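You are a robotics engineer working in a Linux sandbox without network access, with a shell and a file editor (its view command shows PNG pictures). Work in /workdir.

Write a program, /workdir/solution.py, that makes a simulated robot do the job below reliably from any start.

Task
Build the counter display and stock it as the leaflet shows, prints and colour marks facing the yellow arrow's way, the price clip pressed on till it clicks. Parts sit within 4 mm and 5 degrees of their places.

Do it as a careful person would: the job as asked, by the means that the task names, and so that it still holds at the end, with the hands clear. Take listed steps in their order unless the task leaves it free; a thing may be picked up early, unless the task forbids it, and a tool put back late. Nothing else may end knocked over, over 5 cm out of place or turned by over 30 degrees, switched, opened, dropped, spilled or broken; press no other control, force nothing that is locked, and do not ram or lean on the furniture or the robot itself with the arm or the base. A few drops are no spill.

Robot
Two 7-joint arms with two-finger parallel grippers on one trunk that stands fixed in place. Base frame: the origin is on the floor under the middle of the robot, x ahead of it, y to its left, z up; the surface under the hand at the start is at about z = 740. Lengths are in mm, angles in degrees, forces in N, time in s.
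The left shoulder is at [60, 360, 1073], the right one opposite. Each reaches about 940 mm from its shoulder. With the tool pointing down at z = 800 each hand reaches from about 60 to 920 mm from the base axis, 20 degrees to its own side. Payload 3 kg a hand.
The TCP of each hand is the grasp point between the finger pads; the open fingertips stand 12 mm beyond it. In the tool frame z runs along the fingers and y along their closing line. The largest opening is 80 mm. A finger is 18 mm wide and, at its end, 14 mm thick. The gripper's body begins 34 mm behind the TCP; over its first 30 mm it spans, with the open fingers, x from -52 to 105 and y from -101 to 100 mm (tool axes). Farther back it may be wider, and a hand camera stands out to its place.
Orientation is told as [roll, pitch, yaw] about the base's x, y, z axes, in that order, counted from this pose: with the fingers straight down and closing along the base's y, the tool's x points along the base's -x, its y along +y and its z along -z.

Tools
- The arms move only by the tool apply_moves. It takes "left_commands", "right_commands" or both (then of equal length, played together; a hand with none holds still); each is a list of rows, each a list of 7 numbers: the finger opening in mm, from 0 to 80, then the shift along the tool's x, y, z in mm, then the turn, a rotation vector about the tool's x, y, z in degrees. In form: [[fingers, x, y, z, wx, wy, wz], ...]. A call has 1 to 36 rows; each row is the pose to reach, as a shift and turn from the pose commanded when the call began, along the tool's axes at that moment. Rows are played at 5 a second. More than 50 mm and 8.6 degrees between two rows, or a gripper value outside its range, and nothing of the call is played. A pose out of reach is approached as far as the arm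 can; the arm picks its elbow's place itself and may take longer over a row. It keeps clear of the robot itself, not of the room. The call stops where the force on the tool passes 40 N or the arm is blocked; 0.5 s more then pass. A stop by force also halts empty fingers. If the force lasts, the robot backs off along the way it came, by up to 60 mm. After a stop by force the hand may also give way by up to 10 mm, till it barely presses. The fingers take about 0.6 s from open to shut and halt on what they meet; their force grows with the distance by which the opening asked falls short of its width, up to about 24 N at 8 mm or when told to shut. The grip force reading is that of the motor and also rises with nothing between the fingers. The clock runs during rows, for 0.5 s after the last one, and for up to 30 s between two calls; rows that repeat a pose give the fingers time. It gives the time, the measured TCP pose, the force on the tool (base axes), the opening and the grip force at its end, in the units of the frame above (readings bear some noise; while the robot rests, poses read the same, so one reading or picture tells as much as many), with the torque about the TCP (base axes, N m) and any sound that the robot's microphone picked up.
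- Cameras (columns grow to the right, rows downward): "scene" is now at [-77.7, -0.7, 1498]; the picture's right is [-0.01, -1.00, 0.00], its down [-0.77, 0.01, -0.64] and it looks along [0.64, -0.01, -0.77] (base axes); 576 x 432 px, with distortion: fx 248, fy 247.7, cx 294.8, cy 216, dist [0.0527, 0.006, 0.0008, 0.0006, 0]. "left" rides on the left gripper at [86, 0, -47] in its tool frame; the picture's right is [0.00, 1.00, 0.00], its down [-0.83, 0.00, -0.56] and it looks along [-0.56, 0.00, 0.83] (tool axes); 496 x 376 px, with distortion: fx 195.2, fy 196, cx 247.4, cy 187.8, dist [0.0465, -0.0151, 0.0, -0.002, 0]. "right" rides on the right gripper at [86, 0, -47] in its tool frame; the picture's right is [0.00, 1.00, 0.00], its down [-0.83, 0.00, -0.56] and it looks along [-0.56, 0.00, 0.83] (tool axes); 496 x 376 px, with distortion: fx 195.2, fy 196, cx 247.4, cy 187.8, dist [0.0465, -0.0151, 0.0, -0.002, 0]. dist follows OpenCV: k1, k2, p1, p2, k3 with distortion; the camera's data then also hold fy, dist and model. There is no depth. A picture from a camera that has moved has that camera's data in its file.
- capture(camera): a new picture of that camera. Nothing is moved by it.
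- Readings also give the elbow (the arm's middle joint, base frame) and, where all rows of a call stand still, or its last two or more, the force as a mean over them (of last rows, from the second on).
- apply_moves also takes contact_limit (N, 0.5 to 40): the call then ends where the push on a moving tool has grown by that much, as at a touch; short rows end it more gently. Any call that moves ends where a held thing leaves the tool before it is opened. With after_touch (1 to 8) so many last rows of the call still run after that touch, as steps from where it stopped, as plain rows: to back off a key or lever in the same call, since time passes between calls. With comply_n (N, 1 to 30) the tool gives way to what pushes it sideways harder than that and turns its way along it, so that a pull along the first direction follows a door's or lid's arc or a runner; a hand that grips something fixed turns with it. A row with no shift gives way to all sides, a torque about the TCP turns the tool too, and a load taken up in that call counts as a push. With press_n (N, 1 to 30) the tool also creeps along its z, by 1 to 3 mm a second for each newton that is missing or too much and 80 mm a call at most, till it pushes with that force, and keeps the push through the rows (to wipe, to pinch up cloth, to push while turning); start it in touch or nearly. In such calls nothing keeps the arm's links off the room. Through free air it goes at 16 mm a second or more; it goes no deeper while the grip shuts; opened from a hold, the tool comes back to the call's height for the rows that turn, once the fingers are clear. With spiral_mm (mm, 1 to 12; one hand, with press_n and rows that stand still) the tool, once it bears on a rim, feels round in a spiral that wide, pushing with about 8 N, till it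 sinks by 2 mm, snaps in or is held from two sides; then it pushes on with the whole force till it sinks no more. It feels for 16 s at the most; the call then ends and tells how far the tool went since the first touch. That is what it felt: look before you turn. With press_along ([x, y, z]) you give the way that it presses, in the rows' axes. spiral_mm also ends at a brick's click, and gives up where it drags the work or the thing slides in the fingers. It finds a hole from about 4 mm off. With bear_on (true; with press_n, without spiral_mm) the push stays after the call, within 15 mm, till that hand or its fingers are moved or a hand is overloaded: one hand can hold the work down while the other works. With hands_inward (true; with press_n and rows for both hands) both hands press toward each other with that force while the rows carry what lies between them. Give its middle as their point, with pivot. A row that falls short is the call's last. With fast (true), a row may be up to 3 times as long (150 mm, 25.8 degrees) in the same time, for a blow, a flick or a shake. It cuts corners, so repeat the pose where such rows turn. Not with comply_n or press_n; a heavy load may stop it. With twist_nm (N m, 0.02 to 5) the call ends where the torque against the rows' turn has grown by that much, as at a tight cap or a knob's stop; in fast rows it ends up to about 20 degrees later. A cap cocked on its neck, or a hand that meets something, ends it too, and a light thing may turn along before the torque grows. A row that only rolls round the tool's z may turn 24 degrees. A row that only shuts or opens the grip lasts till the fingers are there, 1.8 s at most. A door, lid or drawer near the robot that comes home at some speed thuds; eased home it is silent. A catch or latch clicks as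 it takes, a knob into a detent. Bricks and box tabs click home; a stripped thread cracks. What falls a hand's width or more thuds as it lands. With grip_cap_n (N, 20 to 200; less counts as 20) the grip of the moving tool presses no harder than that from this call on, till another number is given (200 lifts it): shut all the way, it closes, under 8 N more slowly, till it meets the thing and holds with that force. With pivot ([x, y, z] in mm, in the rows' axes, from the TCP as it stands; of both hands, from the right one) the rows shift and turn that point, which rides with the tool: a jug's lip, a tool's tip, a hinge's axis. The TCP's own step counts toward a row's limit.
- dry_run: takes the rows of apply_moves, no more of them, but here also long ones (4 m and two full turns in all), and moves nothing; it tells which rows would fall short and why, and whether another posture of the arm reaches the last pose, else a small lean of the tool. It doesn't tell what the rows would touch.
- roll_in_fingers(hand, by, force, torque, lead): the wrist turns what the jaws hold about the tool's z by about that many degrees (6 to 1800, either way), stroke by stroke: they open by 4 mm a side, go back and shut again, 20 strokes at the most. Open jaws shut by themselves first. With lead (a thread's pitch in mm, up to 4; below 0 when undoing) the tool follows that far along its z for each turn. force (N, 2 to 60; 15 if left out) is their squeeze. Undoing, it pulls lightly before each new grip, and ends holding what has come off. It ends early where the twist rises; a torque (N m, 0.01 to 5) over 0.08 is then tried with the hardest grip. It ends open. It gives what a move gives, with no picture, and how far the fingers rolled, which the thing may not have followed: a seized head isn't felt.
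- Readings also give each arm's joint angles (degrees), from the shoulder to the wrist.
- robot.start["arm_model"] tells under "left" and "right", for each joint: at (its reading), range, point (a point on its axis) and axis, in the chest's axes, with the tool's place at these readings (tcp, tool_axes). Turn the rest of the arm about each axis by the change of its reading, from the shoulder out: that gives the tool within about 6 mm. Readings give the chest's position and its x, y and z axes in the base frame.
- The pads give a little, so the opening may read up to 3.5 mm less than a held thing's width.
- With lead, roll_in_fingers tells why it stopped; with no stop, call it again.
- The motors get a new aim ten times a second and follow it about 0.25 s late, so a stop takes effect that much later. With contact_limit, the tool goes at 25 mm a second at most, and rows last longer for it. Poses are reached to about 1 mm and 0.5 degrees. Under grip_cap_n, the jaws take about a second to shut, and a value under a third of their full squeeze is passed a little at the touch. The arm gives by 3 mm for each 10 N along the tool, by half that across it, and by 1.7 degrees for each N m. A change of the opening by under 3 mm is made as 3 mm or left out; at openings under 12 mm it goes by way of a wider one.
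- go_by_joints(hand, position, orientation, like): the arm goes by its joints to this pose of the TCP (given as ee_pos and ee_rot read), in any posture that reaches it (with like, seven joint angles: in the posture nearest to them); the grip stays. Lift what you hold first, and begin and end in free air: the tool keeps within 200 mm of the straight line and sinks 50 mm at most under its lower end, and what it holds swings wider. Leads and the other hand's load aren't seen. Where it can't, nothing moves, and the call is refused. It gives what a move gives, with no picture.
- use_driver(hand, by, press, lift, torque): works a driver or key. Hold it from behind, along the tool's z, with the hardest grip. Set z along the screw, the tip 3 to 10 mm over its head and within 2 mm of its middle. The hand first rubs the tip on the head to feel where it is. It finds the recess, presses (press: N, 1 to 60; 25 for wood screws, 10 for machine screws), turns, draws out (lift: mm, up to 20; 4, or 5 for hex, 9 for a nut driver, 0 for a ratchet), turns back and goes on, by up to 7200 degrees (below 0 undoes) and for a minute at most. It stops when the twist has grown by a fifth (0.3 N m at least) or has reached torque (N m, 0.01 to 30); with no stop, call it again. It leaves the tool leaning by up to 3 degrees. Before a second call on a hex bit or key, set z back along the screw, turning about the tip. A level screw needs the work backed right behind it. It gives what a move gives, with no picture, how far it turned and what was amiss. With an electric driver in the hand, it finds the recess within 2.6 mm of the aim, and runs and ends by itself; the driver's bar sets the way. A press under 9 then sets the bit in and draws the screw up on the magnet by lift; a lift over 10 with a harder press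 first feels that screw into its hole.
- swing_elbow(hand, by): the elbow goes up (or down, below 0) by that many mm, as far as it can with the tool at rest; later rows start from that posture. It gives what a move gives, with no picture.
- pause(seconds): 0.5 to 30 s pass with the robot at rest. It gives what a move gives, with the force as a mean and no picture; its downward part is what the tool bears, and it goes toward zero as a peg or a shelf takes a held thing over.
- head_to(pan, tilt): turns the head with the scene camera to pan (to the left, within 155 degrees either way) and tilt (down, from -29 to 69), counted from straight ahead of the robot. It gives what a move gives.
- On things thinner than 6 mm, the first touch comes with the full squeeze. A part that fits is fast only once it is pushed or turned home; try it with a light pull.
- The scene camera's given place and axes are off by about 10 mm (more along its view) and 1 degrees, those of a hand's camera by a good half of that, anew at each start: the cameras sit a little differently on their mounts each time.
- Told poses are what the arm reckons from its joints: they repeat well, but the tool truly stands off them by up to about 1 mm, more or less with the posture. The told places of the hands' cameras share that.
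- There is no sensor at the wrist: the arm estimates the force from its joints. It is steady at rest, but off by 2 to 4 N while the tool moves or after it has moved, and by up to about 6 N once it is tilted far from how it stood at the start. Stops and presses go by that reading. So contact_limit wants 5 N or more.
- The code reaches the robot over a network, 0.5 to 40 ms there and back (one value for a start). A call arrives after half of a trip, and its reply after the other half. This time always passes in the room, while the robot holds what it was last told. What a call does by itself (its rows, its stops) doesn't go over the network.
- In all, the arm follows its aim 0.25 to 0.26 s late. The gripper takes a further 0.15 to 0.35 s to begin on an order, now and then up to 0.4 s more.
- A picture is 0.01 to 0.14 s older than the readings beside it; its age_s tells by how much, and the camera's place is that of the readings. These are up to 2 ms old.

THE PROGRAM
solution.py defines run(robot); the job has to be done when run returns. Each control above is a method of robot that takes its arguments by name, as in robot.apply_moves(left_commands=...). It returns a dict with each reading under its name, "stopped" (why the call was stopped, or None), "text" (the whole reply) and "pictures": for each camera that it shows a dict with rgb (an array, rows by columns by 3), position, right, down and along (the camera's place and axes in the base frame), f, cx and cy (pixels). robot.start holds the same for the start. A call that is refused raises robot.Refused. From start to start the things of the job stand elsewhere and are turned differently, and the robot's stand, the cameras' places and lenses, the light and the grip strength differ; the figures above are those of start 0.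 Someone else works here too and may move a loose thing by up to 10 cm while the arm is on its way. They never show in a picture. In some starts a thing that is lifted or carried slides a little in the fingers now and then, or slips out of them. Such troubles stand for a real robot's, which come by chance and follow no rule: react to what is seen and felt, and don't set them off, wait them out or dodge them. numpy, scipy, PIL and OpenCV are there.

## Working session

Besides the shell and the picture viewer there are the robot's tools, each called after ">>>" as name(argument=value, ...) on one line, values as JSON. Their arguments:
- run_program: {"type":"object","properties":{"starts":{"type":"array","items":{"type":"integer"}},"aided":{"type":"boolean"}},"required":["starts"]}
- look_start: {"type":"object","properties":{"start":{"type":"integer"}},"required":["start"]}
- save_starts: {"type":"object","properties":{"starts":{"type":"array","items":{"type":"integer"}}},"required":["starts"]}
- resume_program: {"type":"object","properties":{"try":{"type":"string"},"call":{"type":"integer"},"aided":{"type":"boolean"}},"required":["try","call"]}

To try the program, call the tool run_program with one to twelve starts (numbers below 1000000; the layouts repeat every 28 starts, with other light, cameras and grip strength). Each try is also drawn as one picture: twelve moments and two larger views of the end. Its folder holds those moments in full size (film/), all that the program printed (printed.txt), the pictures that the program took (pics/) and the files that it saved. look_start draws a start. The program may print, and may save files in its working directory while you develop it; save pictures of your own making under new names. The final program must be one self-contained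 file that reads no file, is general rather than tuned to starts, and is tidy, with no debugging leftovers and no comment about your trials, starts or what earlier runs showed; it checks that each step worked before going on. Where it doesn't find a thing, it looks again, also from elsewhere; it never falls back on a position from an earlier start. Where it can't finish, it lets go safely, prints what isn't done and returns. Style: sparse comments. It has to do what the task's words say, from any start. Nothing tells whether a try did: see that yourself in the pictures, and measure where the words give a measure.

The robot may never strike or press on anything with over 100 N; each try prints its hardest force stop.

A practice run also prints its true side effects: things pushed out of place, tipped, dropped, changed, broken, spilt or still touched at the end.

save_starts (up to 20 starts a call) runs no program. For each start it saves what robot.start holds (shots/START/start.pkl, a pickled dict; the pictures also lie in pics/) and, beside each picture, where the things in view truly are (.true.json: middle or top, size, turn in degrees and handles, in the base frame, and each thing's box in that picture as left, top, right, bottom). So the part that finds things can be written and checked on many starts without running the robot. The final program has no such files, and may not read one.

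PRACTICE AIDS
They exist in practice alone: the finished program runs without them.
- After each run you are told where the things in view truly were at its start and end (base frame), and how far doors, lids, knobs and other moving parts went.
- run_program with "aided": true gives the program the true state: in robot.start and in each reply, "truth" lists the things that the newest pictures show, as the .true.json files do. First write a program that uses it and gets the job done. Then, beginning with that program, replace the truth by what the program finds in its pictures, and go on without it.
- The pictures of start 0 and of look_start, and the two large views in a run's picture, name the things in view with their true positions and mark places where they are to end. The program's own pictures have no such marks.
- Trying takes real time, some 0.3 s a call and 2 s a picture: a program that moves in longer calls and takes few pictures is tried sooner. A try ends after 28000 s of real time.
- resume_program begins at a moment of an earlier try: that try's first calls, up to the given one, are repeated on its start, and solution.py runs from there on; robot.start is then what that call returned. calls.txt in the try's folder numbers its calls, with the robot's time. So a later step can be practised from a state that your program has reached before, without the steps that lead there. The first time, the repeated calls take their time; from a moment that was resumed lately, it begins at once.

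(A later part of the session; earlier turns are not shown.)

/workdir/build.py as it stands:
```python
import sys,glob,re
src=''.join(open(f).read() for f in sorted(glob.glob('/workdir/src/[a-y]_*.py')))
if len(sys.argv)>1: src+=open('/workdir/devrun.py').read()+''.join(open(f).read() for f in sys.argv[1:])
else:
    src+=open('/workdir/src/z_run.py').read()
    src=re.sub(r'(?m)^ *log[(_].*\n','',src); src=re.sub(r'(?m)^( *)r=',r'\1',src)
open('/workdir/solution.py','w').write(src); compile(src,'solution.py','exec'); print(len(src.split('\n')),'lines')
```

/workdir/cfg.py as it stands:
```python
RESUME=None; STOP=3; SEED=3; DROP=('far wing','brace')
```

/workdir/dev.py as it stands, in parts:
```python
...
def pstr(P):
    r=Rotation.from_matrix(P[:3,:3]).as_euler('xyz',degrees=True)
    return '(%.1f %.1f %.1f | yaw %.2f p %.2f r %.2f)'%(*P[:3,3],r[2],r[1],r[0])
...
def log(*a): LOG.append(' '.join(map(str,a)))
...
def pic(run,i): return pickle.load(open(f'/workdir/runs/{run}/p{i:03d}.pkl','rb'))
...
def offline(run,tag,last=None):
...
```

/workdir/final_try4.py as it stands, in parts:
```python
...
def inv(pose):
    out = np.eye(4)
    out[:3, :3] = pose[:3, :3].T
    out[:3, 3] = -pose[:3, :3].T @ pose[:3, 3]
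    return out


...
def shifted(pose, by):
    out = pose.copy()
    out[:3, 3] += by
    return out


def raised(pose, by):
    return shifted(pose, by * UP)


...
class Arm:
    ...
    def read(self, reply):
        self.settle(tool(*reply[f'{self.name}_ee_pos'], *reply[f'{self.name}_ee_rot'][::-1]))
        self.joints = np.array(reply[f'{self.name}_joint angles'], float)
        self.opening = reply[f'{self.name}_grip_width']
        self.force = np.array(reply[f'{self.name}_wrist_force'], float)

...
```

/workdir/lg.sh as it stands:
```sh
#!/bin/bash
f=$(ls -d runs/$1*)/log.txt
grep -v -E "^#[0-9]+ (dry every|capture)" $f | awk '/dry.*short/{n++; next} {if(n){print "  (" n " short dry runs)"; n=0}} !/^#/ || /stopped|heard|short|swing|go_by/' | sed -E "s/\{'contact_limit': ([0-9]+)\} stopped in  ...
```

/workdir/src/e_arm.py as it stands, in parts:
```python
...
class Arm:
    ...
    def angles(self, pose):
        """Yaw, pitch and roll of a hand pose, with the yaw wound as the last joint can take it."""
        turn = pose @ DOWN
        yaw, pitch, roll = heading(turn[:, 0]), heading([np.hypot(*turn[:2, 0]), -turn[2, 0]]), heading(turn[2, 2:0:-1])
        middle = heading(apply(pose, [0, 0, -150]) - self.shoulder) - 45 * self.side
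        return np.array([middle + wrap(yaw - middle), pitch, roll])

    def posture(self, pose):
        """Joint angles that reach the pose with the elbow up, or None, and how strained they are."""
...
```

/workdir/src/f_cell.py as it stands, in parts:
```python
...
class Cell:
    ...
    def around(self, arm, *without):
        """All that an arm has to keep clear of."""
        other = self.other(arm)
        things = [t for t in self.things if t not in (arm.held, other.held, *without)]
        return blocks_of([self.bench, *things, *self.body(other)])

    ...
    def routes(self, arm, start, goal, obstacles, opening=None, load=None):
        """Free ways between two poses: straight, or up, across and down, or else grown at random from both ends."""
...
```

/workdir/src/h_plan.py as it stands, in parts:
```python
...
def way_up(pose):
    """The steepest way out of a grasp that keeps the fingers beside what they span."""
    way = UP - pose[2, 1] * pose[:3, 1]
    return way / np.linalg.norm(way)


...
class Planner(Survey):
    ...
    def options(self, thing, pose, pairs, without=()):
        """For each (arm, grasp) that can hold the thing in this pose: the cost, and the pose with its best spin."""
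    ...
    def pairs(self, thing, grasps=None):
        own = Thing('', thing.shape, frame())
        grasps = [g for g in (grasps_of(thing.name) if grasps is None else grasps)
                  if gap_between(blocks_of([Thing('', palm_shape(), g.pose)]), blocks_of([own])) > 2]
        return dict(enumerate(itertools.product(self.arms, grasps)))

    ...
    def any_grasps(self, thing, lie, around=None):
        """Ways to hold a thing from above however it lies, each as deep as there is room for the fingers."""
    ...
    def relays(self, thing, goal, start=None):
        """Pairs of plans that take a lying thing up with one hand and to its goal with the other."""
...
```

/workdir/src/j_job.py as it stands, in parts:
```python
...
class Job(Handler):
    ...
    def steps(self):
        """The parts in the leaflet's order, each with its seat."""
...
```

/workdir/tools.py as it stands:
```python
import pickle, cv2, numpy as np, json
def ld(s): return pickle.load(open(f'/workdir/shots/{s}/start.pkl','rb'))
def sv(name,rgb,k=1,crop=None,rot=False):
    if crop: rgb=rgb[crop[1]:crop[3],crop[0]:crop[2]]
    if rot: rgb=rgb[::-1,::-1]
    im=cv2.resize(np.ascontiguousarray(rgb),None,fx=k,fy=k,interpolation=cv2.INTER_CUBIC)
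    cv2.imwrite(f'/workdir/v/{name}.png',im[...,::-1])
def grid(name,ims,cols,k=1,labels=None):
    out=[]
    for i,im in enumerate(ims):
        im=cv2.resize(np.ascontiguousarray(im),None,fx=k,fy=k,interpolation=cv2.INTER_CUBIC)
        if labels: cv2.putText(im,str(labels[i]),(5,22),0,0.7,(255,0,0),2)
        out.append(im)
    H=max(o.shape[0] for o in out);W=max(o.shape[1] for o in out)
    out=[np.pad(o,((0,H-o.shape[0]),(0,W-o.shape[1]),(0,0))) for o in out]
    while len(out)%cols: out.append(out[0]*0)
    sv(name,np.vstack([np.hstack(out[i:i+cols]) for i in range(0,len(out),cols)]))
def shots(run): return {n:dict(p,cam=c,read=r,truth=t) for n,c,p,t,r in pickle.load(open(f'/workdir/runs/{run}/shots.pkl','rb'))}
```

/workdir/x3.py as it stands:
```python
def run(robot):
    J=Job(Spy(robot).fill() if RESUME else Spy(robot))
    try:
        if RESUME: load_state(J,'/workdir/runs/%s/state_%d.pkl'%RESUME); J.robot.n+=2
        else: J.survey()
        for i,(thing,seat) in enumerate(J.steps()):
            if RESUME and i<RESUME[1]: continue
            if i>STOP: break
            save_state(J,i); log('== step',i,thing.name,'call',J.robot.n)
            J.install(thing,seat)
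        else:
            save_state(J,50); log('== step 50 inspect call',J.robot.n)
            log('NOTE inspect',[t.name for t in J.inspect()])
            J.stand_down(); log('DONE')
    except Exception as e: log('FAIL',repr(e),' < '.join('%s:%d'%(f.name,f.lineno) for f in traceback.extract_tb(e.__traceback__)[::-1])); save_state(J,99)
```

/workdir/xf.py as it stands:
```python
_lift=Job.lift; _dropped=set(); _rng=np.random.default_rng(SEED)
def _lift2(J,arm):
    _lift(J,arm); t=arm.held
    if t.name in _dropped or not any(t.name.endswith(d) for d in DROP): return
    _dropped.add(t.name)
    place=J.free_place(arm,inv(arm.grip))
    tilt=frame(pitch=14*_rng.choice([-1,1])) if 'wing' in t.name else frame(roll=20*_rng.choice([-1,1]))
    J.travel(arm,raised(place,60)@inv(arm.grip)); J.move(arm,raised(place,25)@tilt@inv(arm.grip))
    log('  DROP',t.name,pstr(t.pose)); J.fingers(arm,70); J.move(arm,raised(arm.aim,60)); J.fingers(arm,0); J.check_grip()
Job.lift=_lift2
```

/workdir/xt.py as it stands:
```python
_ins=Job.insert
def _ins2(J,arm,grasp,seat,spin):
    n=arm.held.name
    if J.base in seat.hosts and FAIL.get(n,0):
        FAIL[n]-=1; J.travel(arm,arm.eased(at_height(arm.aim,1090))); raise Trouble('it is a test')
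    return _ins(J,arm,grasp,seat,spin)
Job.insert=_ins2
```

```bash
cd /workdir && python build.py cfg.py devstate.py x3.py xf.py >/dev/null; echo ok
```

```text
ok
```

>>> run_program(starts=[213,215,217,218])

```text
start 213: the program ran to its end; ended at 647 s after 352 calls; force stops 0; side effects: none; picture: runs/061_start213/film.png
truly, at the start (base frame, mm): display base middle [513.0, 35.0, 758.0], turned -88.0 degrees; stepped wing middle [474.0, 386.0, 849.0], turned -85.0 degrees; stepped wing middle [477.0, 350.0, 849.0], turned -85.0 degrees; back brace middle [482.0, 280.0, 777.0], turned 5.0 degrees; header card middle [479.0, 315.0, 799.0], turned 5.0 degrees; round topper middle [407.0, 219.0, 785.0], turned 5.0 degrees; lip balm tier middle [562.0, -248.0, 762.0], turned -89.0 degrees; lip balm carton middle [368.0, -252.0, 785.0], turned -89.0 degrees; lip balm carton middle [366.0, -140.0, 785.0], turned -89.0 degrees; lip balm carton middle [354.0, -428.0, 776.0], turned 91.0 degrees; serum tier middle [628.0, -247.0, 762.0], turned -89.0 degrees; serum bottle middle [369.0, -308.0, 788.0], turned -89.0 degrees; serum bottle middle [427.0, -284.0, 788.0], turned -89.0 degrees; serum bottle middle [367.0, -196.0, 788.0], turned -89.0 degrees; cream tier middle [496.0, -250.0, 762.0], turned -89.0 degrees; cream carton middle [426.0, -431.0, 782.0], turned 9.0 degrees
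truly, at the end (base frame, mm): display base middle [515.0, 36.0, 758.0], turned -88.0 degrees; stepped wing middle [531.0, -75.0, 844.0], turned -88.0 degrees; stepped wing middle [522.0, 148.0, 844.0], turned -88.0 degrees; back brace middle [610.0, 40.0, 812.0], turned -88.0 degrees; header card middle [578.0, 322.0, 799.0], turned 5.0 degrees; round topper middle [408.0, 215.0, 785.0], turned 5.0 degrees; lip balm tier middle [562.0, -248.0, 762.0], turned -89.0 degrees; lip balm carton middle [366.0, -140.0, 785.0], turned -89.0 degrees; serum tier middle [628.0, -247.0, 762.0], turned -89.0 degrees; serum bottle middle [367.0, -196.0, 788.0], turned -89.0 degrees; cream carton middle [424.0, -152.0, 791.0], turned -89.0 degrees; cream carton middle [426.0, -218.0, 791.0], turned -89.0 degrees; price clip middle [407.0, 32.0, 768.0], turned -88.0 degrees; card stand middle [481.0, 298.0, 759.0], turned -85.0 degrees; goods board middle [500.0, -249.0, 750.0], turned -89.0 degrees; leaflet middle [837.0, -326.0, 873.0], turned -93.0 degrees
Looking again, as the far wing has left the fingers.
Looking again, as the brace has left the fingers.

start 215: the program ran to its end; ended at 546 s after 323 calls; force stops 0; side effects: none; picture: runs/061_start215/film.png
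truly, at the start (base frame, mm): display base middle [465.0, 137.0, 758.0], turned -87.0 degrees; stepped wing middle [515.0, 534.0, 849.0], turned -102.0 degrees; stepped wing middle [508.0, 500.0, 849.0], turned -102.0 degrees; back brace middle [493.0, 431.0, 777.0], turned -12.0 degrees; header card middle [500.0, 466.0, 799.0], turned -12.0 degrees; round topper middle [403.0, 393.0, 785.0], turned -12.0 degrees; lip balm tier middle [562.0, -160.0, 762.0], turned -90.0 degrees; lip balm carton middle [368.0, -160.0, 785.0], turned -90.0 degrees; lip balm carton middle [368.0, -48.0, 785.0], turned -90.0 degrees; lip balm carton middle [359.0, -336.0, 776.0], turned 92.0 degrees; serum tier middle [628.0, -160.0, 762.0], turned -90.0 degrees; serum bottle middle [368.0, -216.0, 788.0], turned -90.0 degrees; serum bottle middle [426.0, -193.0, 788.0], turned -90.0 degrees; serum bottle middle [368.0, -104.0, 788.0], turned -90.0 degrees; cream tier middle [496.0, -160.0, 762.0], turned -90.0 degrees; cream carton middle [452.0, -380.0, 758.0], turned -116.0 degrees
truly, at the end (base frame, mm): display base middle [465.0, 137.0, 758.0], turned -86.0 degrees; stepped wing middle [484.0, 26.0, 844.0], turned -86.0 degrees; stepped wing middle [471.0, 249.0, 844.0], turned -86.0 degrees; back brace middle [560.0, 144.0, 812.0], turned 93.0 degrees; header card middle [403.0, 489.0, 799.0], turned -12.0 degrees; round topper middle [403.0, 393.0, 785.0], turned -12.0 degrees; lip balm tier middle [562.0, -160.0, 762.0], turned -90.0 degrees; lip balm carton middle [368.0, -160.0, 785.0], turned -90.0 degrees; lip balm carton middle [368.0, -48.0, 785.0], turned -90.0 degrees; lip balm carton middle [359.0, -336.0, 776.0], turned 92.0 degrees; serum tier middle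 [628.0, -160.0, 762.0], turned -90.0 degrees; serum bottle middle [368.0, -216.0, 788.0], turned -90.0 degrees; serum bottle middle [426.0, -193.0, 788.0], turned -90.0 degrees; serum bottle middle [368.0, -104.0, 788.0], turned -90.0 degrees; cream tier middle [496.0, -160.0, 762.0], turned -90.0 degrees; cream carton middle [452.0, -380.0, 758.0], turned -116.0 degrees
Looking again, as the far wing has left the fingers.
Looking again, as the far wing is not where it was.
Looking again, as the brace has left the fingers.

start 217: the program ran to its end; ended at 696 s after 378 calls; force stops 0; side effects: none; picture: runs/061_start217/film.png
truly, at the start (base frame, mm): display base middle [423.0, 92.0, 758.0], turned -91.0 degrees; stepped wing middle [451.0, 448.0, 849.0], turned -94.0 degrees; stepped wing middle [448.0, 413.0, 849.0], turned -94.0 degrees; back brace middle [443.0, 343.0, 777.0], turned -4.0 degrees; header card middle [445.0, 378.0, 799.0], turned -4.0 degrees; round topper middle [360.0, 293.0, 785.0], turned -4.0 degrees; lip balm tier middle [515.0, -193.0, 762.0], turned -89.0 degrees; lip balm carton middle [321.0, -195.0, 785.0], turned -89.0 degrees; lip balm carton middle [320.0, -83.0, 785.0], turned -89.0 degrees; lip balm carton middle [395.0, -377.0, 776.0], turned 7.0 degrees; serum tier middle [581.0, -192.0, 762.0], turned -89.0 degrees; serum bottle middle [322.0, -251.0, 788.0], turned -89.0 degrees; serum bottle middle [379.0, -227.0, 788.0], turned -89.0 degrees; serum bottle middle [320.0, -139.0, 788.0], turned -89.0 degrees; cream tier middle [449.0, -194.0, 762.0], turned -89.0 degrees; cream carton middle [475.0, -380.0, 782.0], turned -9.0 degrees
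truly, at the end (base frame, mm): display base middle [423.0, 91.0, 758.0], turned -91.0 degrees; stepped wing middle [433.0, -20.0, 844.0], turned -91.0 degrees; stepped wing middle [437.0, 202.0, 844.0], turned -91.0 degrees; back brace middle [518.0, 90.0, 812.0], turned 89.0 degrees; header card middle [371.0, 383.0, 799.0], turned -4.0 degrees; round topper middle [360.0, 293.0, 785.0], turned -4.0 degrees; lip balm tier middle [515.0, -193.0, 762.0], turned -89.0 degrees; lip balm carton middle [395.0, -377.0, 776.0], turned 7.0 degrees; serum tier middle [581.0, -192.0, 762.0], turned -89.0 degrees; cream tier middle [449.0, -194.0, 762.0], turned -89.0 degrees; cream carton middle [475.0, -380.0, 782.0], turned -9.0 degrees; price clip middle [315.0, 92.0, 768.0], turned -91.0 degrees; card stand middle [444.0, 363.0, 759.0], turned -94.0 degrees; goods board middle [453.0, -194.0, 750.0], turned -89.0 degrees; leaflet middle [764.0, -286.0, 873.0], turned -94.0 degrees
Looking again, as the far wing has left the fingers.
Looking again, as the brace has left the fingers.

start 218: the program ran to its end; ended at 496 s after 309 calls; force stops 0; side effects: none; picture: runs/061_start218/film.png
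truly, at the start (base frame, mm): display base middle [544.0, 182.0, 758.0], turned -3.0 degrees; stepped wing middle [602.0, 525.0, 849.0], turned -92.0 degrees; stepped wing middle [600.0, 490.0, 849.0], turned -92.0 degrees; back brace middle [597.0, 420.0, 777.0], turned -2.0 degrees; header card middle [599.0, 455.0, 799.0], turned -2.0 degrees; round topper middle [515.0, 368.0, 785.0], turned -2.0 degrees; lip balm tier middle [662.0, -160.0, 762.0], turned -90.0 degrees; lip balm carton middle [468.0, -160.0, 785.0], turned -90.0 degrees; lip balm carton middle [468.0, -48.0, 785.0], turned -90.0 degrees; lip balm carton middle [496.0, -327.0, 776.0], turned -113.0 degrees; serum tier middle [728.0, -160.0, 762.0], turned -90.0 degrees; serum bottle middle [468.0, -216.0, 788.0], turned -90.0 degrees; serum bottle middle [526.0, -193.0, 788.0], turned -90.0 degrees; serum bottle middle [468.0, -104.0, 788.0], turned -90.0 degrees; cream tier middle [596.0, -160.0, 762.0], turned -90.0 degrees; cream carton middle [526.0, -259.0, 791.0], turned -90.0 degrees
truly, at the end (base frame, mm): display base middle [549.0, 181.0, 758.0], turned -3.0 degrees; stepped wing middle [661.0, 187.0, 844.0], turned -3.0 degrees; stepped wing middle [438.0, 198.0, 844.0], turned -3.0 degrees; back brace middle [554.0, 275.0, 812.0], turned -3.0 degrees; header card middle [499.0, 458.0, 799.0], turned -2.0 degrees; round topper middle [515.0, 367.0, 785.0], turned -2.0 degrees; lip balm tier middle [662.0, -160.0, 762.0], turned -90.0 degrees; lip balm carton middle [468.0, -48.0, 785.0], turned -90.0 degrees; serum tier middle [728.0, -160.0, 762.0], turned -90.0 degrees; cream tier middle [596.0, -160.0, 762.0], turned -90.0 degrees; cream carton middle [526.0, -259.0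, 791.0], turned -90.0 degrees; cream carton middle [433.0, -338.0, 782.0], turned 90.0 degrees; cream carton middle [526.0, -127.0, 791.0], turned -90.0 degrees; price clip middle [544.0, 72.0, 768.0], turned -3.0 degrees; card stand middle [598.0, 439.0, 759.0], turned -92.0 degrees
Trying again, as there is no room to set the far wing down.
Looking again, as the brace has left the fingers.
```

```bash
cd /workdir && for r in 061_start213 061_start215 061_start217 061_start218; do grep -E "capture|recheck brace|DROP brace" runs/$r/log.txt | grep -A4 "DROP brace" | sed -n '1p;3p' | cut -c1-70; done; python - <<'E'
from dev import *
import re
ims=[]
for r in('061_start213','061_start215','061_start217','061_start218'):
    L=open(f'runs/{r}/log.txt').read().split('DROP brace')[1]
    n=int(re.findall(r'-> p(\d+)',L)[1]); ims.append(pic(r,n)['rgb'][::-1,::-1])
grid('a',ims,2,1.0)
E
```

```text
  DROP brace (850.3 159.3 765.1 | -0.2 -0.1 -20.0)
#298 capture left -> p054
  DROP brace (770.5 320.0 766.6 | 179.8 0.2 -19.8)
#269 capture left -> p052
  DROP brace (770.4 399.5 765.5 | 179.9 0.3 -20.0)
#328 capture left -> p057
  DROP brace (890.1 360.9 765.2 | -179.6 0.2 19.9)
#228 capture left -> p047
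```

View /workdir/v/a.png

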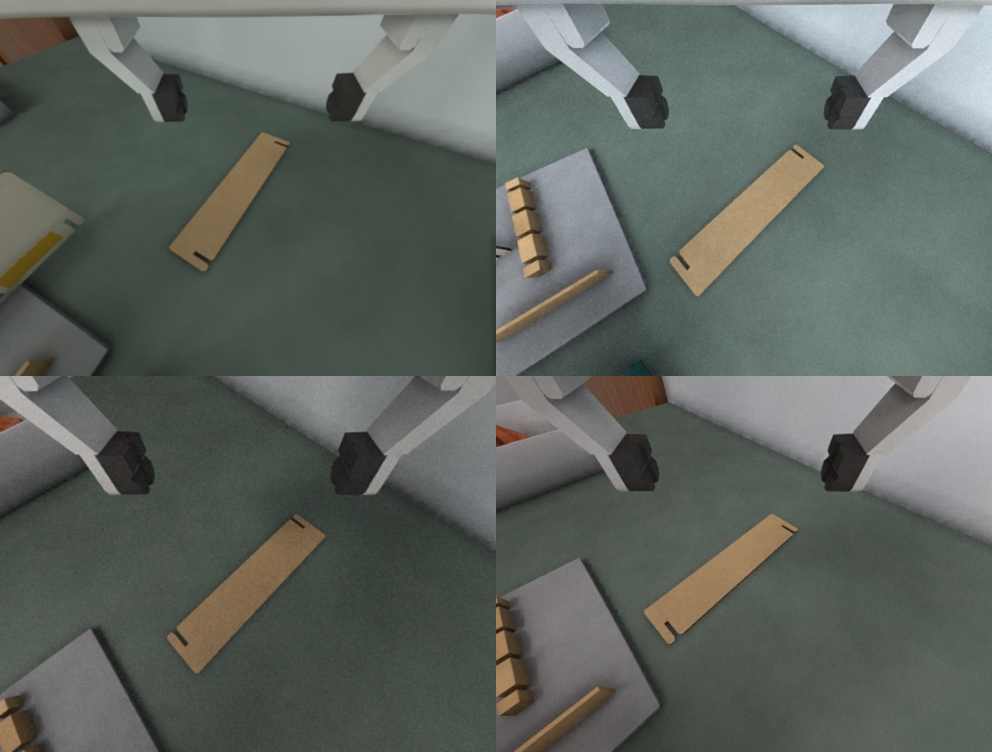

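```bash
cd /workdir; rm -rf src_bak8; cp -r src src_bak8; echo "RESUME=None; STOP=99; SEED=3; DROP=('header',); FAIL={n:2 for n in ('pink cream','yellow lip balm','yellow serum')}" > cfg.py; python build.py cfg.py devstate.py x3.py xf.py xt.py >/dev/null; echo ok
```

```text
ok
```

>>> run_program(starts=[229,214,215,217])

```text
start 229: the program ran to its end; ended at 1406 s after 860 calls; force stops 0; side effects: none; picture: runs/062_start229/film.png
truly, at the start (base frame, mm): display base middle [672.0, -13.0, 758.0], turned -101.0 degrees; stepped wing middle [665.0, 363.0, 849.0], turned -99.0 degrees; stepped wing middle [660.0, 329.0, 849.0], turned -99.0 degrees; back brace middle [649.0, 260.0, 777.0], turned -9.0 degrees; header card middle [654.0, 295.0, 799.0], turned -9.0 degrees; round topper middle [562.0, 218.0, 785.0], turned -9.0 degrees; lip balm tier middle [712.0, -310.0, 762.0], turned -90.0 degrees; lip balm carton middle [518.0, -310.0, 785.0], turned -90.0 degrees; lip balm carton middle [518.0, -198.0, 785.0], turned -90.0 degrees; lip balm carton middle [559.0, -515.0, 751.0], turned 1.0 degrees; serum tier middle [778.0, -310.0, 762.0], turned -90.0 degrees; serum bottle middle [518.0, -366.0, 788.0], turned -90.0 degrees; serum bottle middle [576.0, -343.0, 788.0], turned -90.0 degrees; serum bottle middle [682.0, -485.0, 779.0], turned -120.0 degrees; cream tier middle [646.0, -310.0, 762.0], turned -90.0 degrees; cream carton middle [484.0, -483.0, 782.0], turned -163.0 degrees
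truly, at the end (base frame, mm): display base middle [676.0, -11.0, 758.0], turned -101.0 degrees; stepped wing middle [667.0, -122.0, 844.0], turned -101.0 degrees; stepped wing middle [710.0, 96.0, 844.0], turned -101.0 degrees; back brace middle [770.0, -29.0, 812.0], turned -101.0 degrees; header card middle [750.0, -25.0, 942.0], turned -101.0 degrees; round topper middle [735.0, -97.0, 990.0], turned -100.0 degrees; lip balm tier middle [620.0, 1.0, 793.0], turned -101.0 degrees; lip balm carton middle [632.0, 66.0, 822.0], turned -101.0 degrees; lip balm carton middle [620.0, 1.0, 822.0], turned -101.0 degrees; lip balm carton middle [607.0, -64.0, 822.0], turned -101.0 degrees; serum tier middle [668.0, -10.0, 829.0], turned -101.0 degrees; serum bottle middle [680.0, 54.0, 861.0], turned 91.0 degrees; serum bottle middle [667.0, -10.0, 861.0], turned 113.0 degrees; serum bottle middle [655.0, -74.0, 861.0], turned 104.0 degrees; cream tier middle [718.0, -19.0, 865.0], turned -101.0 degrees; cream carton middle [730.0, 46.0, 900.0], turned -101.0 degrees
Trying again, as there is no room to set the header down.
Looking again, as the lip balm tier is not where it was.
Trying again, as it is a test.
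Trying again, as it is a test.
Trying again, as it is a test.
Trying again, as it is a test.
Trying again, as it is a test.
Trying again, as it is a test.

start 214: the program ran to its end; ended at 1958 s after 1069 calls; force stops 0; side effects: none; picture: runs/062_start214/film.png
truly, at the start (base frame, mm): display base middle [463.0, -4.0, 758.0], turned -2.0 degrees; stepped wing middle [453.0, 360.0, 849.0], turned -93.0 degrees; stepped wing middle [451.0, 325.0, 849.0], turned -93.0 degrees; back brace middle [446.0, 255.0, 777.0], turned -3.0 degrees; header card middle [448.0, 290.0, 799.0], turned -3.0 degrees; round topper middle [363.0, 205.0, 785.0], turned -3.0 degrees; lip balm tier middle [532.0, -310.0, 762.0], turned -90.0 degrees; lip balm carton middle [338.0, -310.0, 785.0], turned -90.0 degrees; lip balm carton middle [338.0, -198.0, 785.0], turned -90.0 degrees; lip balm carton middle [277.0, -285.0, 776.0], turned -30.0 degrees; serum tier middle [598.0, -310.0, 762.0], turned -90.0 degrees; serum bottle middle [338.0, -366.0, 788.0], turned -90.0 degrees; serum bottle middle [396.0, -343.0, 788.0], turned -90.0 degrees; serum bottle middle [338.0, -254.0, 788.0], turned -90.0 degrees; cream tier middle [466.0, -310.0, 762.0], turned -90.0 degrees; cream carton middle [395.0, -531.0, 753.0], turned -180.0 degrees
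truly, at the end (base frame, mm): display base middle [466.0, -3.0, 758.0], turned -3.0 degrees; stepped wing middle [578.0, 4.0, 844.0], turned -2.0 degrees; stepped wing middle [356.0, 13.0, 844.0], turned -2.0 degrees; back brace middle [471.0, 91.0, 812.0], turned -2.0 degrees; header card middle [770.0, 360.0, 742.0], turned -89.0 degrees; round topper middle [363.0, 203.0, 785.0], turned -4.0 degrees; lip balm tier middle [465.0, -61.0, 793.0], turned -2.0 degrees; lip balm carton middle [399.0, -59.0, 822.0], turned -2.0 degrees; lip balm carton middle [466.0, -61.0, 822.0], turned -2.0 degrees; lip balm carton middle [532.0, -64.0, 822.0], turned -2.0 degrees; serum tier middle [467.0, -11.0, 829.0], turned -2.0 degrees; serum bottle middle [402.0, -9.0, 861.0], turned -155.0 degrees; serum bottle middle [468.0, -12.0, 861.0], turned -152.0 degrees; serum bottle middle [534.0, -14.0, 861.0], turned 166.0 degrees; cream tier middle [469.0, 37.0, 865.0], turned -3.0 degrees; cream carton middle [403.0, 40.0, 900.0], turned -3.0 degrees
Looking again, as the near wing is not where it was.
Looking again, as the brace is not where it was.
Trying again, as it is a test.
Trying again, as it is a test.
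Trying again, as it is a test.
Trying again, as it is a test.
Trying again, as there is no free way for the right hand.
Trying again, as it is a test.
Looking again, as the header has left the fingers.

start 215: the program ran to its end; ended at 1379 s after 851 calls; force stops 0; side effects: none; picture: runs/062_start215/film.png
truly, at the start (base frame, mm): display base middle [465.0, 137.0, 758.0], turned -87.0 degrees; stepped wing middle [515.0, 534.0, 849.0], turned -102.0 degrees; stepped wing middle [508.0, 500.0, 849.0], turned -102.0 degrees; back brace middle [493.0, 431.0, 777.0], turned -12.0 degrees; header card middle [500.0, 466.0, 799.0], turned -12.0 degrees; round topper middle [403.0, 393.0, 785.0], turned -12.0 degrees; lip balm tier middle [562.0, -160.0, 762.0], turned -90.0 degrees; lip balm carton middle [368.0, -160.0, 785.0], turned -90.0 degrees; lip balm carton middle [368.0, -48.0, 785.0], turned -90.0 degrees; lip balm carton middle [359.0, -336.0, 776.0], turned 92.0 degrees; serum tier middle [628.0, -160.0, 762.0], turned -90.0 degrees; serum bottle middle [368.0, -216.0, 788.0], turned -90.0 degrees; serum bottle middle [426.0, -193.0, 788.0], turned -90.0 degrees; serum bottle middle [368.0, -104.0, 788.0], turned -90.0 degrees; cream tier middle [496.0, -160.0, 762.0], turned -90.0 degrees; cream carton middle [452.0, -380.0, 758.0], turned -116.0 degrees
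truly, at the end (base frame, mm): display base middle [465.0, 137.0, 758.0], turned -86.0 degrees; stepped wing middle [485.0, 26.0, 844.0], turned -86.0 degrees; stepped wing middle [470.0, 249.0, 844.0], turned -86.0 degrees; back brace middle [560.0, 143.0, 812.0], turned -86.0 degrees; header card middle [540.0, 142.0, 942.0], turned -86.0 degrees; round topper middle [545.0, 66.0, 990.0], turned -86.0 degrees; lip balm tier middle [408.0, 134.0, 793.0], turned -86.0 degrees; lip balm carton middle [404.0, 199.0, 822.0], turned -86.0 degrees; lip balm carton middle [408.0, 133.0, 822.0], turned -86.0 degrees; lip balm carton middle [412.0, 69.0, 822.0], turned -86.0 degrees; serum tier middle [458.0, 136.0, 829.0], turned -86.0 degrees; serum bottle middle [454.0, 202.0, 861.0], turned -152.0 degrees; serum bottle middle [458.0, 135.0, 861.0], turned 88.0 degrees; serum bottle middle [463.0, 71.0, 861.0], turned 31.0 degrees; cream tier middle [507.0, 139.0, 865.0], turned -86.0 degrees; cream carton middle [502.0, 205.0, 900.0], turned -85.0 degrees
Trying again, as it is a test.
Trying again, as it is a test.
Trying again, as it is a test.
Trying again, as it is a test.
Trying again, as it is a test.
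Trying again, as it is a test.
Looking again, as the header has left the fingers.

start 217: the program ran to its end; ended at 1848 s after 974 calls; force stops 0; side effects: none; picture: runs/062_start217/film.png
truly, at the start (base frame, mm): display base middle [423.0, 92.0, 758.0], turned -91.0 degrees; stepped wing middle [451.0, 448.0, 849.0], turned -94.0 degrees; stepped wing middle [448.0, 413.0, 849.0], turned -94.0 degrees; back brace middle [443.0, 343.0, 777.0], turned -4.0 degrees; header card middle [445.0, 378.0, 799.0], turned -4.0 degrees; round topper middle [360.0, 293.0, 785.0], turned -4.0 degrees; lip balm tier middle [515.0, -193.0, 762.0], turned -89.0 degrees; lip balm carton middle [321.0, -195.0, 785.0], turned -89.0 degrees; lip balm carton middle [320.0, -83.0, 785.0], turned -89.0 degrees; lip balm carton middle [395.0, -377.0, 776.0], turned 7.0 degrees; serum tier middle [581.0, -192.0, 762.0], turned -89.0 degrees; serum bottle middle [322.0, -251.0, 788.0], turned -89.0 degrees; serum bottle middle [379.0, -227.0, 788.0], turned -89.0 degrees; serum bottle middle [320.0, -139.0, 788.0], turned -89.0 degrees; cream tier middle [449.0, -194.0, 762.0], turned -89.0 degrees; cream carton middle [475.0, -380.0, 782.0], turned -9.0 degrees
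truly, at the end (base frame, mm): display base middle [423.0, 89.0, 758.0], turned -92.0 degrees; stepped wing middle [431.0, -23.0, 844.0], turned -92.0 degrees; stepped wing middle [439.0, 199.0, 844.0], turned -92.0 degrees; header card middle [770.0, 480.0, 742.0], turned -45.0 degrees; round topper middle [360.0, 293.0, 785.0], turned -4.0 degrees; lip balm tier middle [367.0, 91.0, 793.0], turned -92.0 degrees; lip balm carton middle [369.0, 157.0, 822.0], turned -92.0 degrees; lip balm carton middle [366.0, 91.0, 822.0], turned -92.0 degrees; lip balm carton middle [364.0, 24.0, 822.0], turned -92.0 degrees; serum tier middle [415.0, 89.0, 829.0], turned -92.0 degrees; serum bottle middle [418.0, 155.0, 861.0], turned 107.0 degrees; serum bottle middle [415.0, 89.0, 861.0], turned 100.0 degrees; serum bottle middle [413.0, 24.0, 861.0], turned 61.0 degrees; cream tier middle [464.0, 88.0, 865.0], turned -92.0 degrees; cream carton middle [466.0, 154.0, 900.0], turned -92.0 degrees; cream carton middle [465.0, 88.0, 900.0], turned -91.0 degrees
Trying again, as it is a test.
Trying again, as it is a test.
Trying again, as it is a test.
Trying again, as it is a test.
Trying again, as it is a test.
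Trying again, as it is a test.
Looking again, as the header has left the fingers.
```

```bash
cd /workdir && for s in 214 217; do echo "--- $s"; ./lg.sh 062_start$s 140 | sed -n '/== step 16/,$p' | grep -E "==|plan|TROUBLE|MOVED|FAIL|DROP|found|stopped|STOP|taker|REGRIP|placed" | head -22; done; ./lg.sh 062_start229 140 | grep -E "TROUBLE|MOVED|set down|NOTE" | head -20
```

```text
--- 214
== step 16 header call 803
 plan header left 0.4 (0.0 0.0 86.0 | 0.0 0.0 0.0) of 400
 DROP header (770.3 320.4 765.9 | -89.9 0.2 20.1)
 MOVED the header has left the fingers
 found header 19509 0.76 0.86 (768.0 321.7 742.0 | -90.5 -0.0 90.0) 
 found header 30176 0.76 0.84 (767.9 321.7 742.0 | -90.5 0.0 90.0) 
 plan header left 25.9 (0.0 14.0 50.0 | 0.0 90.0 -90.0) of 21
#840 apply l t1448 n15 [717.3, 322.6, 756.2] [-0.5, 0.0, -0.1] w 24.0 F [0.7, -1.8, 2.7] cl5 STOP row 10
 found header 10729 0.76 0.79 (784.3 312.5 742.0 | -90.4 0.0 90.0) 
 plan header left 21.5 (0.0 14.0 50.0 | 0.0 90.0 -90.0) of 21
#854 apply l t1495 n15 [734.2, 312.4, 756.3] [-0.4, 0.0, 0.0] w 24.2 F [-0.2, -0.4, 2.8] cl5 STOP row 11
 found header 10113 0.76 0.81 (786.2 325.6 742.0 | -90.6 0.0 90.0) 
 plan header left 25.1 (0.0 14.0 50.0 | 0.0 90.0 -90.0) of 21
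#868 apply l t1539 n15 [736.7, 326.2, 756.3] [-0.6, 0.1, -0.1] w 23.9 F [1.0, 0.3, 0.8] cl5 STOP row 10
 found header 10959 0.77 0.81 (786.1 316.2 742.0 | -90.5 0.0 90.0) 
 plan header left 21.5 (0.0 14.0 50.0 | 0.0 90.0 -90.0) of 21
#882 apply l t1582 n15 [736.3, 316.5, 756.2] [-0.6, 0.1, -0.1] w 23.8 F [1.8, -1.6, 3.0] cl5 STOP row 10
 found header 10282 0.76 0.79 (785.9 336.7 742.0 | -90.7 -0.0 90.0) 
 plan header left 10.3 (105.0 11.6 103.0 | 0.0 90.0 -90.0) of 39
#896 apply l t1607 n15 [681.2, 233.1, 752.5] [-0.5, 0.2, 0.2] w 47.0 F [0.7, -0.5, 2.2] cl5 STOP row 14
#904 apply l t1615 n12 [716.0, 256.0, 753.5] [-0.6, 0.2, 0.4] w 35.4 F [1.1, -0.7, 0.7] cl6 STOP row 6
 found header 7472 0.68 0.85 (819.2 360.0 742.0 | -90.3 0.0 90.0) 
--- 217
== step 16 header call 713
 plan header left 0.4 (0.0 0.0 86.0 | 0.0 0.0 0.0) of 213
 DROP header (730.2 160.0 765.8 | -45.1 -0.2 19.8)
 MOVED the header has left the fingers
 found header 23475 0.79 0.89 (728.9 159.7 742.0 | -45.8 0.0 90.0) 
 found header 37250 0.79 0.87 (729.0 159.7 742.0 | -45.8 0.0 90.0) 
 plan header left 24.2 (0.0 15.6 56.3 | 90.0 -78.0 -180.0) of 21
#749 apply l t1296 n15 [689.3, 120.3, 758.0] [-135.8, -12.0, 0.0] w 24.3 F [-0.4, 0.6, 2.0] cl5 STOP row 11
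 found header 13535 0.78 0.85 (740.9 194.8 742.0 | -45.8 0.0 90.0) 
 plan header left 23.6 (0.0 14.7 57.9 | 90.0 -85.0 180.0) of 21
#763 apply l t1351 n15 [700.1, 154.7, 756.9] [-135.7, -4.9, -0.1] w 23.5 F [-0.8, -0.5, 1.4] cl5 STOP row 12
 found header 13326 0.77 0.85 (747.7 214.6 742.0 | -46.0 -0.0 90.0) 
 plan header left 21.7 (0.0 14.7 57.9 | 90.0 -85.0 180.0) of 21
#777 apply l t1404 n15 [706.5, 173.4, 756.9] [-136.0, -4.8, 0.0] w 24.0 F [-1.3, 0.6, 1.1] cl5 STOP row 11
 found header 13496 0.79 0.85 (762.4 199.6 742.0 | -45.9 0.0 90.0) 
 plan header left 21.6 (0.0 14.7 57.9 | 90.0 -85.0 -180.0) of 21
#793 apply l t1460 n15 [720.8, 158.4, 757.0] [-135.8, -5.1, -0.2] w 23.8 F [-0.7, -0.3, 1.4] cl5 STOP row 11
 found header 13008 0.77 0.84 (748.2 215.1 742.0 | -46.0 0.0 90.0) 
 plan header left 10.5 (105.0 11.6 103.0 | 0.0 -90.0 -90.0) of 26
#807 apply l t1492 n15 [746.9, 67.7, 752.3] [-136.1, -0.1, 0.1] w 47.0 F [1.4, 0.0, 1.0] cl5 STOP row 15
#815 apply l t1500 n12 [804.1, 166.3, 753.0] [-135.6, 0.0, 0.1] w 35.4 F [-1.0, 0.8, 2.1] cl6 STOP row 8
 found header 8976 0.73 0.86 (805.1 312.6 742.0 | -45.9 0.0 90.0) 
 TROUBLE there is no room to set the header down
 MOVED the lip balm tier is not where it was
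 set down lip balm tier left -0.2
 set down cream tier left -0.3
 TROUBLE it is a test
 TROUBLE it is a test
 set down pink cream left -0.1
 TROUBLE it is a test
 TROUBLE it is a test
 set down yellow serum left -0.4
 TROUBLE it is a test
 TROUBLE it is a test
 set down yellow lip balm left 1.0
NOTE inspect []
```

```bash
cd /workdir && ./lg.sh 062_start214 140 | sed -n '/== step 16/,$p' | sed -n '8,60p' | grep -v -E "search|turns|tumbled" | head -24; cat > t68.py <<'E'
from dev import *
for run in('062_start214','062_start217'):
    J=offline(run,99); w=J.header; goal=dict(J.steps())[w].goal()
    firsts=J.pairs(w,J.any_grasps(w,w.pose)); picks=J.options(w,w.pose,firsts)
    print(pstr(w.pose),[(firsts[n][0].name,round(picks[n][0],1),pstr(firsts[n][1].pose)) for n in picks])
    seconds=J.pairs(w); places=J.options(w,goal,seconds); print(collections.Counter(seconds[n][0].name for n in places))
    R=J.relays(w,goal); print(len(R),[('%.1f'%r[0].cost,r[0].arm.name,pstr(r[0].place)) for r in R[:2]])
E
python t68.py | cut -c1-400
```

```text
 found header 19509 0.76 0.86 (768.0 321.7 742.0 | -90.5 -0.0 90.0) 
 found header 30176 0.76 0.84 (767.9 321.7 742.0 | -90.5 0.0 90.0) 
 plan header left 25.9 (0.0 14.0 50.0 | 0.0 90.0 -90.0) of 21
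 recheck header 0.64 [0. 0. 0.6 0. 0.1 0. ]
#840 apply l t1448 n15 [717.3, 322.6, 756.2] [-0.5, 0.0, -0.1] w 24.0 F [0.7, -1.8, 2.7] cl5 STOP row 10
 found header 10729 0.76 0.79 (784.3 312.5 742.0 | -90.4 0.0 90.0) 
 plan header left 21.5 (0.0 14.0 50.0 | 0.0 90.0 -90.0) of 21
 recheck header 0.62 [-0.2 0. 0.3 0. 0.1 0. ]
 cross 0.50
#854 apply l t1495 n15 [734.2, 312.4, 756.3] [-0.4, 0.0, 0.0] w 24.2 F [-0.2, -0.4, 2.8] cl5 STOP row 11
 found header 10113 0.76 0.81 (786.2 325.6 742.0 | -90.6 0.0 90.0) 
 plan header left 25.1 (0.0 14.0 50.0 | 0.0 90.0 -90.0) of 21
 recheck header 0.59 [0.1 0. 0.7 0. 0. 0. ]
#868 apply l t1539 n15 [736.7, 326.2, 756.3] [-0.6, 0.1, -0.1] w 23.9 F [1.0, 0.3, 0.8] cl5 STOP row 10
 found header 10959 0.77 0.81 (786.1 316.2 742.0 | -90.5 0.0 90.0) 
 plan header left 21.5 (0.0 14.0 50.0 | 0.0 90.0 -90.0) of 21
 recheck header 0.61 [-0. 0. 0.3 0. 0. 0. ]
 cross 0.50
#882 apply l t1582 n15 [736.3, 316.5, 756.2] [-0.6, 0.1, -0.1] w 23.8 F [1.8, -1.6, 3.0] cl5 STOP row 10
 found header 10282 0.76 0.79 (785.9 336.7 742.0 | -90.7 -0.0 90.0) 
 plan header left 10.3 (105.0 11.6 103.0 | 0.0 90.0 -90.0) of 39
 recheck header 0.75 [-0.1 0. 0.7 0. 0. 0. ]
#896 apply l t1607 n15 [681.2, 233.1, 752.5] [-0.5, 0.2, 0.2] w 47.0 F [0.7, -0.5, 2.2] cl5 STOP row 14
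 held still 1.38 0.59 0.80 slid 1.34 0.59 0.81 [ 2.4 -0.1 -1.9 0.1 -0.2 -0.1]
(820.0 360.7 742.0 | yaw -89.24 p 0.00 r 90.00) [('left', np.float64(1.9), '(105.0 11.6 103.0 | yaw 0.00 p 90.00 r 90.00)'), ('left', np.float64(1.8), '(105.0 11.6 103.0 | yaw 0.00 p -90.00 r 90.00)')]
Counter({'left': 266, 'right': 266})
8 [('11.9', 'left', '(580.0 0.0 1010.0 | yaw 0.00 p 0.00 r 45.00)'), ('12.1', 'left', '(580.0 0.0 1010.0 | yaw 0.00 p 0.00 r 45.00)')]
(805.5 515.2 742.0 | yaw -45.26 p 0.00 r 90.00) [('left', np.float64(1.9), '(105.0 11.6 103.0 | yaw 0.00 p 90.00 r 90.00)'), ('left', np.float64(1.9), '(105.0 11.6 103.0 | yaw 0.00 p -90.00 r 90.00)')]
Counter({'right': 265, 'left': 217})
8 [('12.8', 'left', '(580.0 0.0 1010.0 | yaw -9.27 p 10.55 r 45.99)'), ('12.8', 'left', '(580.0 0.0 1010.0 | yaw -20.00 p 0.00 r 45.00)')]
```

```bash
cd /workdir && grep -E "dry" runs/062_start214/log.txt | tail -60 | cut -c1-170 | awk '{$1="";print}' | sort | uniq -c | sort -rn | head -8; cat > t68.py <<'E'
from dev import *
for run in('062_start214','062_start217'):
    J=offline(run,99); thing=w=J.header; goal=dict(J.steps())[w].goal()
    R=J.relays(w,goal)
    for plan,second in R[:4]:
        arm,grasp=plan.arm,plan.grasp; self=J
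        pick, place = plan.pick @ grasp.pose, plan.place @ grasp.pose
        there = next(self.routes(arm, arm.aim, shifted(pick, 50 * way_up(pick)), self.around(arm), grasp.opening), None)
        onward = list(itertools.islice(self.routes(arm, raised(pick, 10), raised(place, 73), self.around(arm, thing), grasp.width,(thing, inv(grasp.pose))),2))
        print(arm.angles(pick),pick[:3,3],'->',arm.angles(place),place[:3,3],there and len(there),[len(o) for o in onward],arm.posture(place),arm.posture(raised(place,73))[1])
E
python t68.py | cut -c1-400; grep -n "def in_reach" -A22 src/f_cell.py; sed -n 60,125p src/e_arm.py
```

```text
     60  dry every row is in reach
[-179.24   -0.      0.  ] [718.41 254.3  753.64] -> [-90. -45.   0.] [ 685.    -64.63 1091.03] 1 [] (array([ 19.56,  27.81,   9.91,  86.55,  45.5 ,  52.14, -87.05]), 0.1937092412003596) 0.16711505133638863
[ 0.76 -0.   -0.  ] [718.41 254.3  753.64] -> [90. 45.  0.] [ 685.    -64.63 1091.03] 1 [] (array([15.31, 28.18, 15.36, 86.83, 42.6 , 50.89, 94.19]), 0.45484491814688366) 0.6581390308689025
[-179.24   -0.      0.  ] [718.41 254.3  753.64] -> [-110.  -45.    0.] [ 656.56  -96.64 1091.03] 1 [] (array([ 22.12,  34.13,   8.3 ,  74.82,  42.93,  69.57, -96.3 ]), 0.17140965928867943) 0.16293913835617777
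[ 0.76 -0.   -0.  ] [718.41 254.3  753.64] -> [70. 45.  0.] [ 656.56  -96.64 1091.03] 1 [] (array([21.19, 34.18,  9.63, 74.9 , 42.18, 69.26, 83.98]), 0.25265387701850006) 0.31880061158137574
[-135.26   -0.     -0.  ] [806.27 368.11 753.64] -> [-89.25 -43.08 -14.51] [ 685.67  -84.15 1069.34] 1 [] (array([ 20.52,  39.83,   8.24,  68.44,  41.97,  71.48, -82.08]), 0.16898396331298657) 0.16537937985609796
[-135.26   -0.     -0.  ] [806.27 368.11 753.64] -> [-110.  -45.   -0.] [ 656.56  -96.64 1091.03] 1 [] (array([ 22.13,  34.08,   8.3 ,  74.88,  42.94,  69.55, -96.3 ]), 0.17143327606988032) 0.1629283971807957
[44.74 -0.    0.  ] [806.27 368.11 753.64] -> [70. 45.  0.] [ 656.56  -96.64 1091.03] 1 [] (array([21.2 , 34.14,  9.63, 74.96, 42.19, 69.24, 83.98]), 0.25265080416118446) 0.3187370352907658
[-135.26   -0.     -0.  ] [806.27 368.11 753.64] -> [-89.25 -43.08 -14.51] [ 685.67  -84.15 1069.34] 1 [] (array([ 20.52,  39.83,   8.24,  68.44,  41.97,  71.48, -82.08]), 0.16898396331298657) 0.16537937985609796
81:    def in_reach(self, arm, poses):
82-        way = arm.steps([arm.aim, *poses], 2000, 70)
83-        try:
84-            return 'fall short' not in self.robot.dry_run(**self.rows(arm, way[:36]))['text']
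85-        except self.robot.Refused:
86-            return False
87-
88-    def obstacles(self, *without):
89-        return blocks_of([self.bench] + [t for t in self.things if t not in without])
90-
91-    def around(self, arm, *without):
92-        """All that an arm has to keep clear of."""
93-        other = self.other(arm)
94-        things = [t for t in self.things if t not in (arm.held, other.held, *without)]
95-        return blocks_of([self.bench, *things, *self.body(other)])
96-
97-    def body(self, arm):
98-        return [arm.hand(), arm.forearm(arm.joints)] + [arm.held] * bool(arm.held)
99-
100-    def clearance(self, arm, poses, obstacles, opening=None, load=None, enough=-np.inf):
101-        """The least gap of a hand and its load, a (thing, grip), on the way through some poses."""
102-        least, skip = np.inf, 0
103-        for pose in [poses[0], *arm.steps(poses, 5.0, 2.0)]:
        turns = np.tile(np.eye(4), (7, 1, 1))
        turns[:, :3, :3] += np.sin(angle) * self.cross + (1 - np.cos(angle)) * self.cross @ self.cross
        turns[:, :3, 3] = self.points - (turns[:, :3, :3] @ self.points[..., None])[..., 0]
        for i in range(1, 7):
            turns[i] = turns[i - 1] @ turns[i]
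        spin = turns[:, :3, :3]
        return (turns[6] @ self.rest, (spin @ self.points[..., None])[..., 0] + turns[:, :3, 3],
                (spin @ self.axes[..., None])[..., 0])

    def forearm(self, joints):
        _, points, axes = self.links(joints)
        along = points[4] - points[3]
        across = np.cross(axes[5], along) * self.side
        turn = np.c_[along, np.cross(across, along), across]
        pose = frame(*points[4])
        pose[:3, :3] = turn / np.linalg.norm(turn, axis=0)
        return Thing('forearm', forearm_shape(), pose)

    def angles(self, pose):
        """Yaw, pitch and roll of a hand pose, with the yaw wound as the last joint can take it."""
        turn = pose @ DOWN
        yaw, pitch, roll = heading(turn[:, 0]), heading([np.hypot(*turn[:2, 0]), -turn[2, 0]]), heading(turn[2, 2:0:-1])
        middle = heading(apply(pose, [0, 0, -150]) - self.shoulder) - 45 * self.side
        return np.array([middle + wrap(yaw - middle), pitch, roll])

    def posture(self, pose):
        """Joint angles that reach the pose with the elbow up, or None, and how strained they are."""
        ahead = heading(apply(pose, [0, 0, -150]) - self.shoulder)
        joints = np.array([-self.side * ahead, 15, 0, 110, 0, 60, self.side * (self.angles(pose)[0] - ahead)], float)
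        for _ in range(40):
            now, points, axes = self.links(joints)
            error = np.r_[(pose[:3, 3] - now[:3, 3]) / 300,
                          cv2.Rodrigues(pose[:3, :3] @ now[:3, :3].T)[0].ravel()]
            near = np.exp((self.low - joints) / 9), np.exp((joints - self.high) / 9)
            if np.abs(error).max() < 0.002:
                return joints, float((near[0] + near[1]).sum() * 4 + (joints[2] / 70) ** 2 + (joints[4] / 110) ** 2)
            jacobian = np.r_[np.cross(axes, now[:3, 3] - points).T / 300, axes.T]
            ease = 1 / (1 + 12 * (near[0] + near[1]))
            inverse = (jacobian * ease).T @ np.linalg.inv((jacobian * ease) @ jacobian.T + 1e-3 * np.eye(6))
            wish = 0.25 * (near[0] - near[1]) - 0.2 * np.radians(joints) * [0, 0, 1, 0, 0, 0, 0]
            step = np.degrees(inverse @ (error - jacobian @ wish) + wish)
            joints = np.clip(joints + step * min(1, 25 / np.abs(step).max()), self.low + 3, self.high - 3)
        return None, np.inf

    def eased(self, pose):
        """A pose, leant toward the shoulder as far as it takes to reach it."""
        ahead = frame(*pose[:3, 3], heading(pose[:3, 3] - self.shoulder))
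        leant = (ahead @ frame(pitch=-lean) @ inv(ahead) @ pose for lean in (0, 8, 16, 24, 32))
        return next((option for option in leant if self.posture(option)[1] < 2.5), pose)

    def steps(self, poses, length, turn):
        """The way through some poses, cut into steps no longer than these."""
        out = []
        for start, end in zip(poses, poses[1:]):
            first, last = self.angles(start), self.angles(end)
            count = int(np.ceil(max(np.linalg.norm(end[:3, 3] - start[:3, 3]) / length,
                                    np.abs(last - first).sum() / turn, 1e-3)))
            out += [tool(*(start[:3, 3] + s * (end[:3, 3] - start[:3, 3])), *(first + s * (last - first)))
                    for s in np.arange(1, count + 1) / count]
        return out


def watching(target, distance, azimuth, dip):
    """The hand pose whose camera looks at the target."""
    pose = tool(0, 0, 0, azimuth, dip - CAMERA_DIP)
    return shifted(pose, target - distance * frame(0, 0, 0, azimuth, dip)[:3, 0] - apply(pose, CAMERA))
```

```bash
cd /workdir && sed -i 's/raised(place, 73), self/raised(place, 1), self/' t68.py && python t68.py | cut -c1-130
```

```text
[-179.24   -0.      0.  ] [718.41 254.3  753.64] -> [-90. -45.   0.] [ 685.    -64.63 1091.03] 1 [1] (array([ 19.56,  27.81,   9.9
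[ 0.76 -0.   -0.  ] [718.41 254.3  753.64] -> [90. 45.  0.] [ 685.    -64.63 1091.03] 1 [1] (array([15.31, 28.18, 15.36, 86.83, 42
[-179.24   -0.      0.  ] [718.41 254.3  753.64] -> [-110.  -45.    0.] [ 656.56  -96.64 1091.03] 1 [1] (array([ 22.12,  34.13,   
[ 0.76 -0.   -0.  ] [718.41 254.3  753.64] -> [70. 45.  0.] [ 656.56  -96.64 1091.03] 1 [1] (array([21.19, 34.18,  9.63, 74.9 , 42
[-135.26   -0.     -0.  ] [806.27 368.11 753.64] -> [-89.25 -43.08 -14.51] [ 685.67  -84.15 1069.34] 1 [1, 3] (array([ 20.52,  39.
[-135.26   -0.     -0.  ] [806.27 368.11 753.64] -> [-110.  -45.   -0.] [ 656.56  -96.64 1091.03] 1 [] (array([ 22.13,  34.08,   8
[44.74 -0.    0.  ] [806.27 368.11 753.64] -> [70. 45.  0.] [ 656.56  -96.64 1091.03] 1 [] (array([21.2 , 34.14,  9.63, 74.96, 42.
[-135.26   -0.     -0.  ] [806.27 368.11 753.64] -> [-89.25 -43.08 -14.51] [ 685.67  -84.15 1069.34] 1 [1, 3] (array([ 20.52,  39.
```

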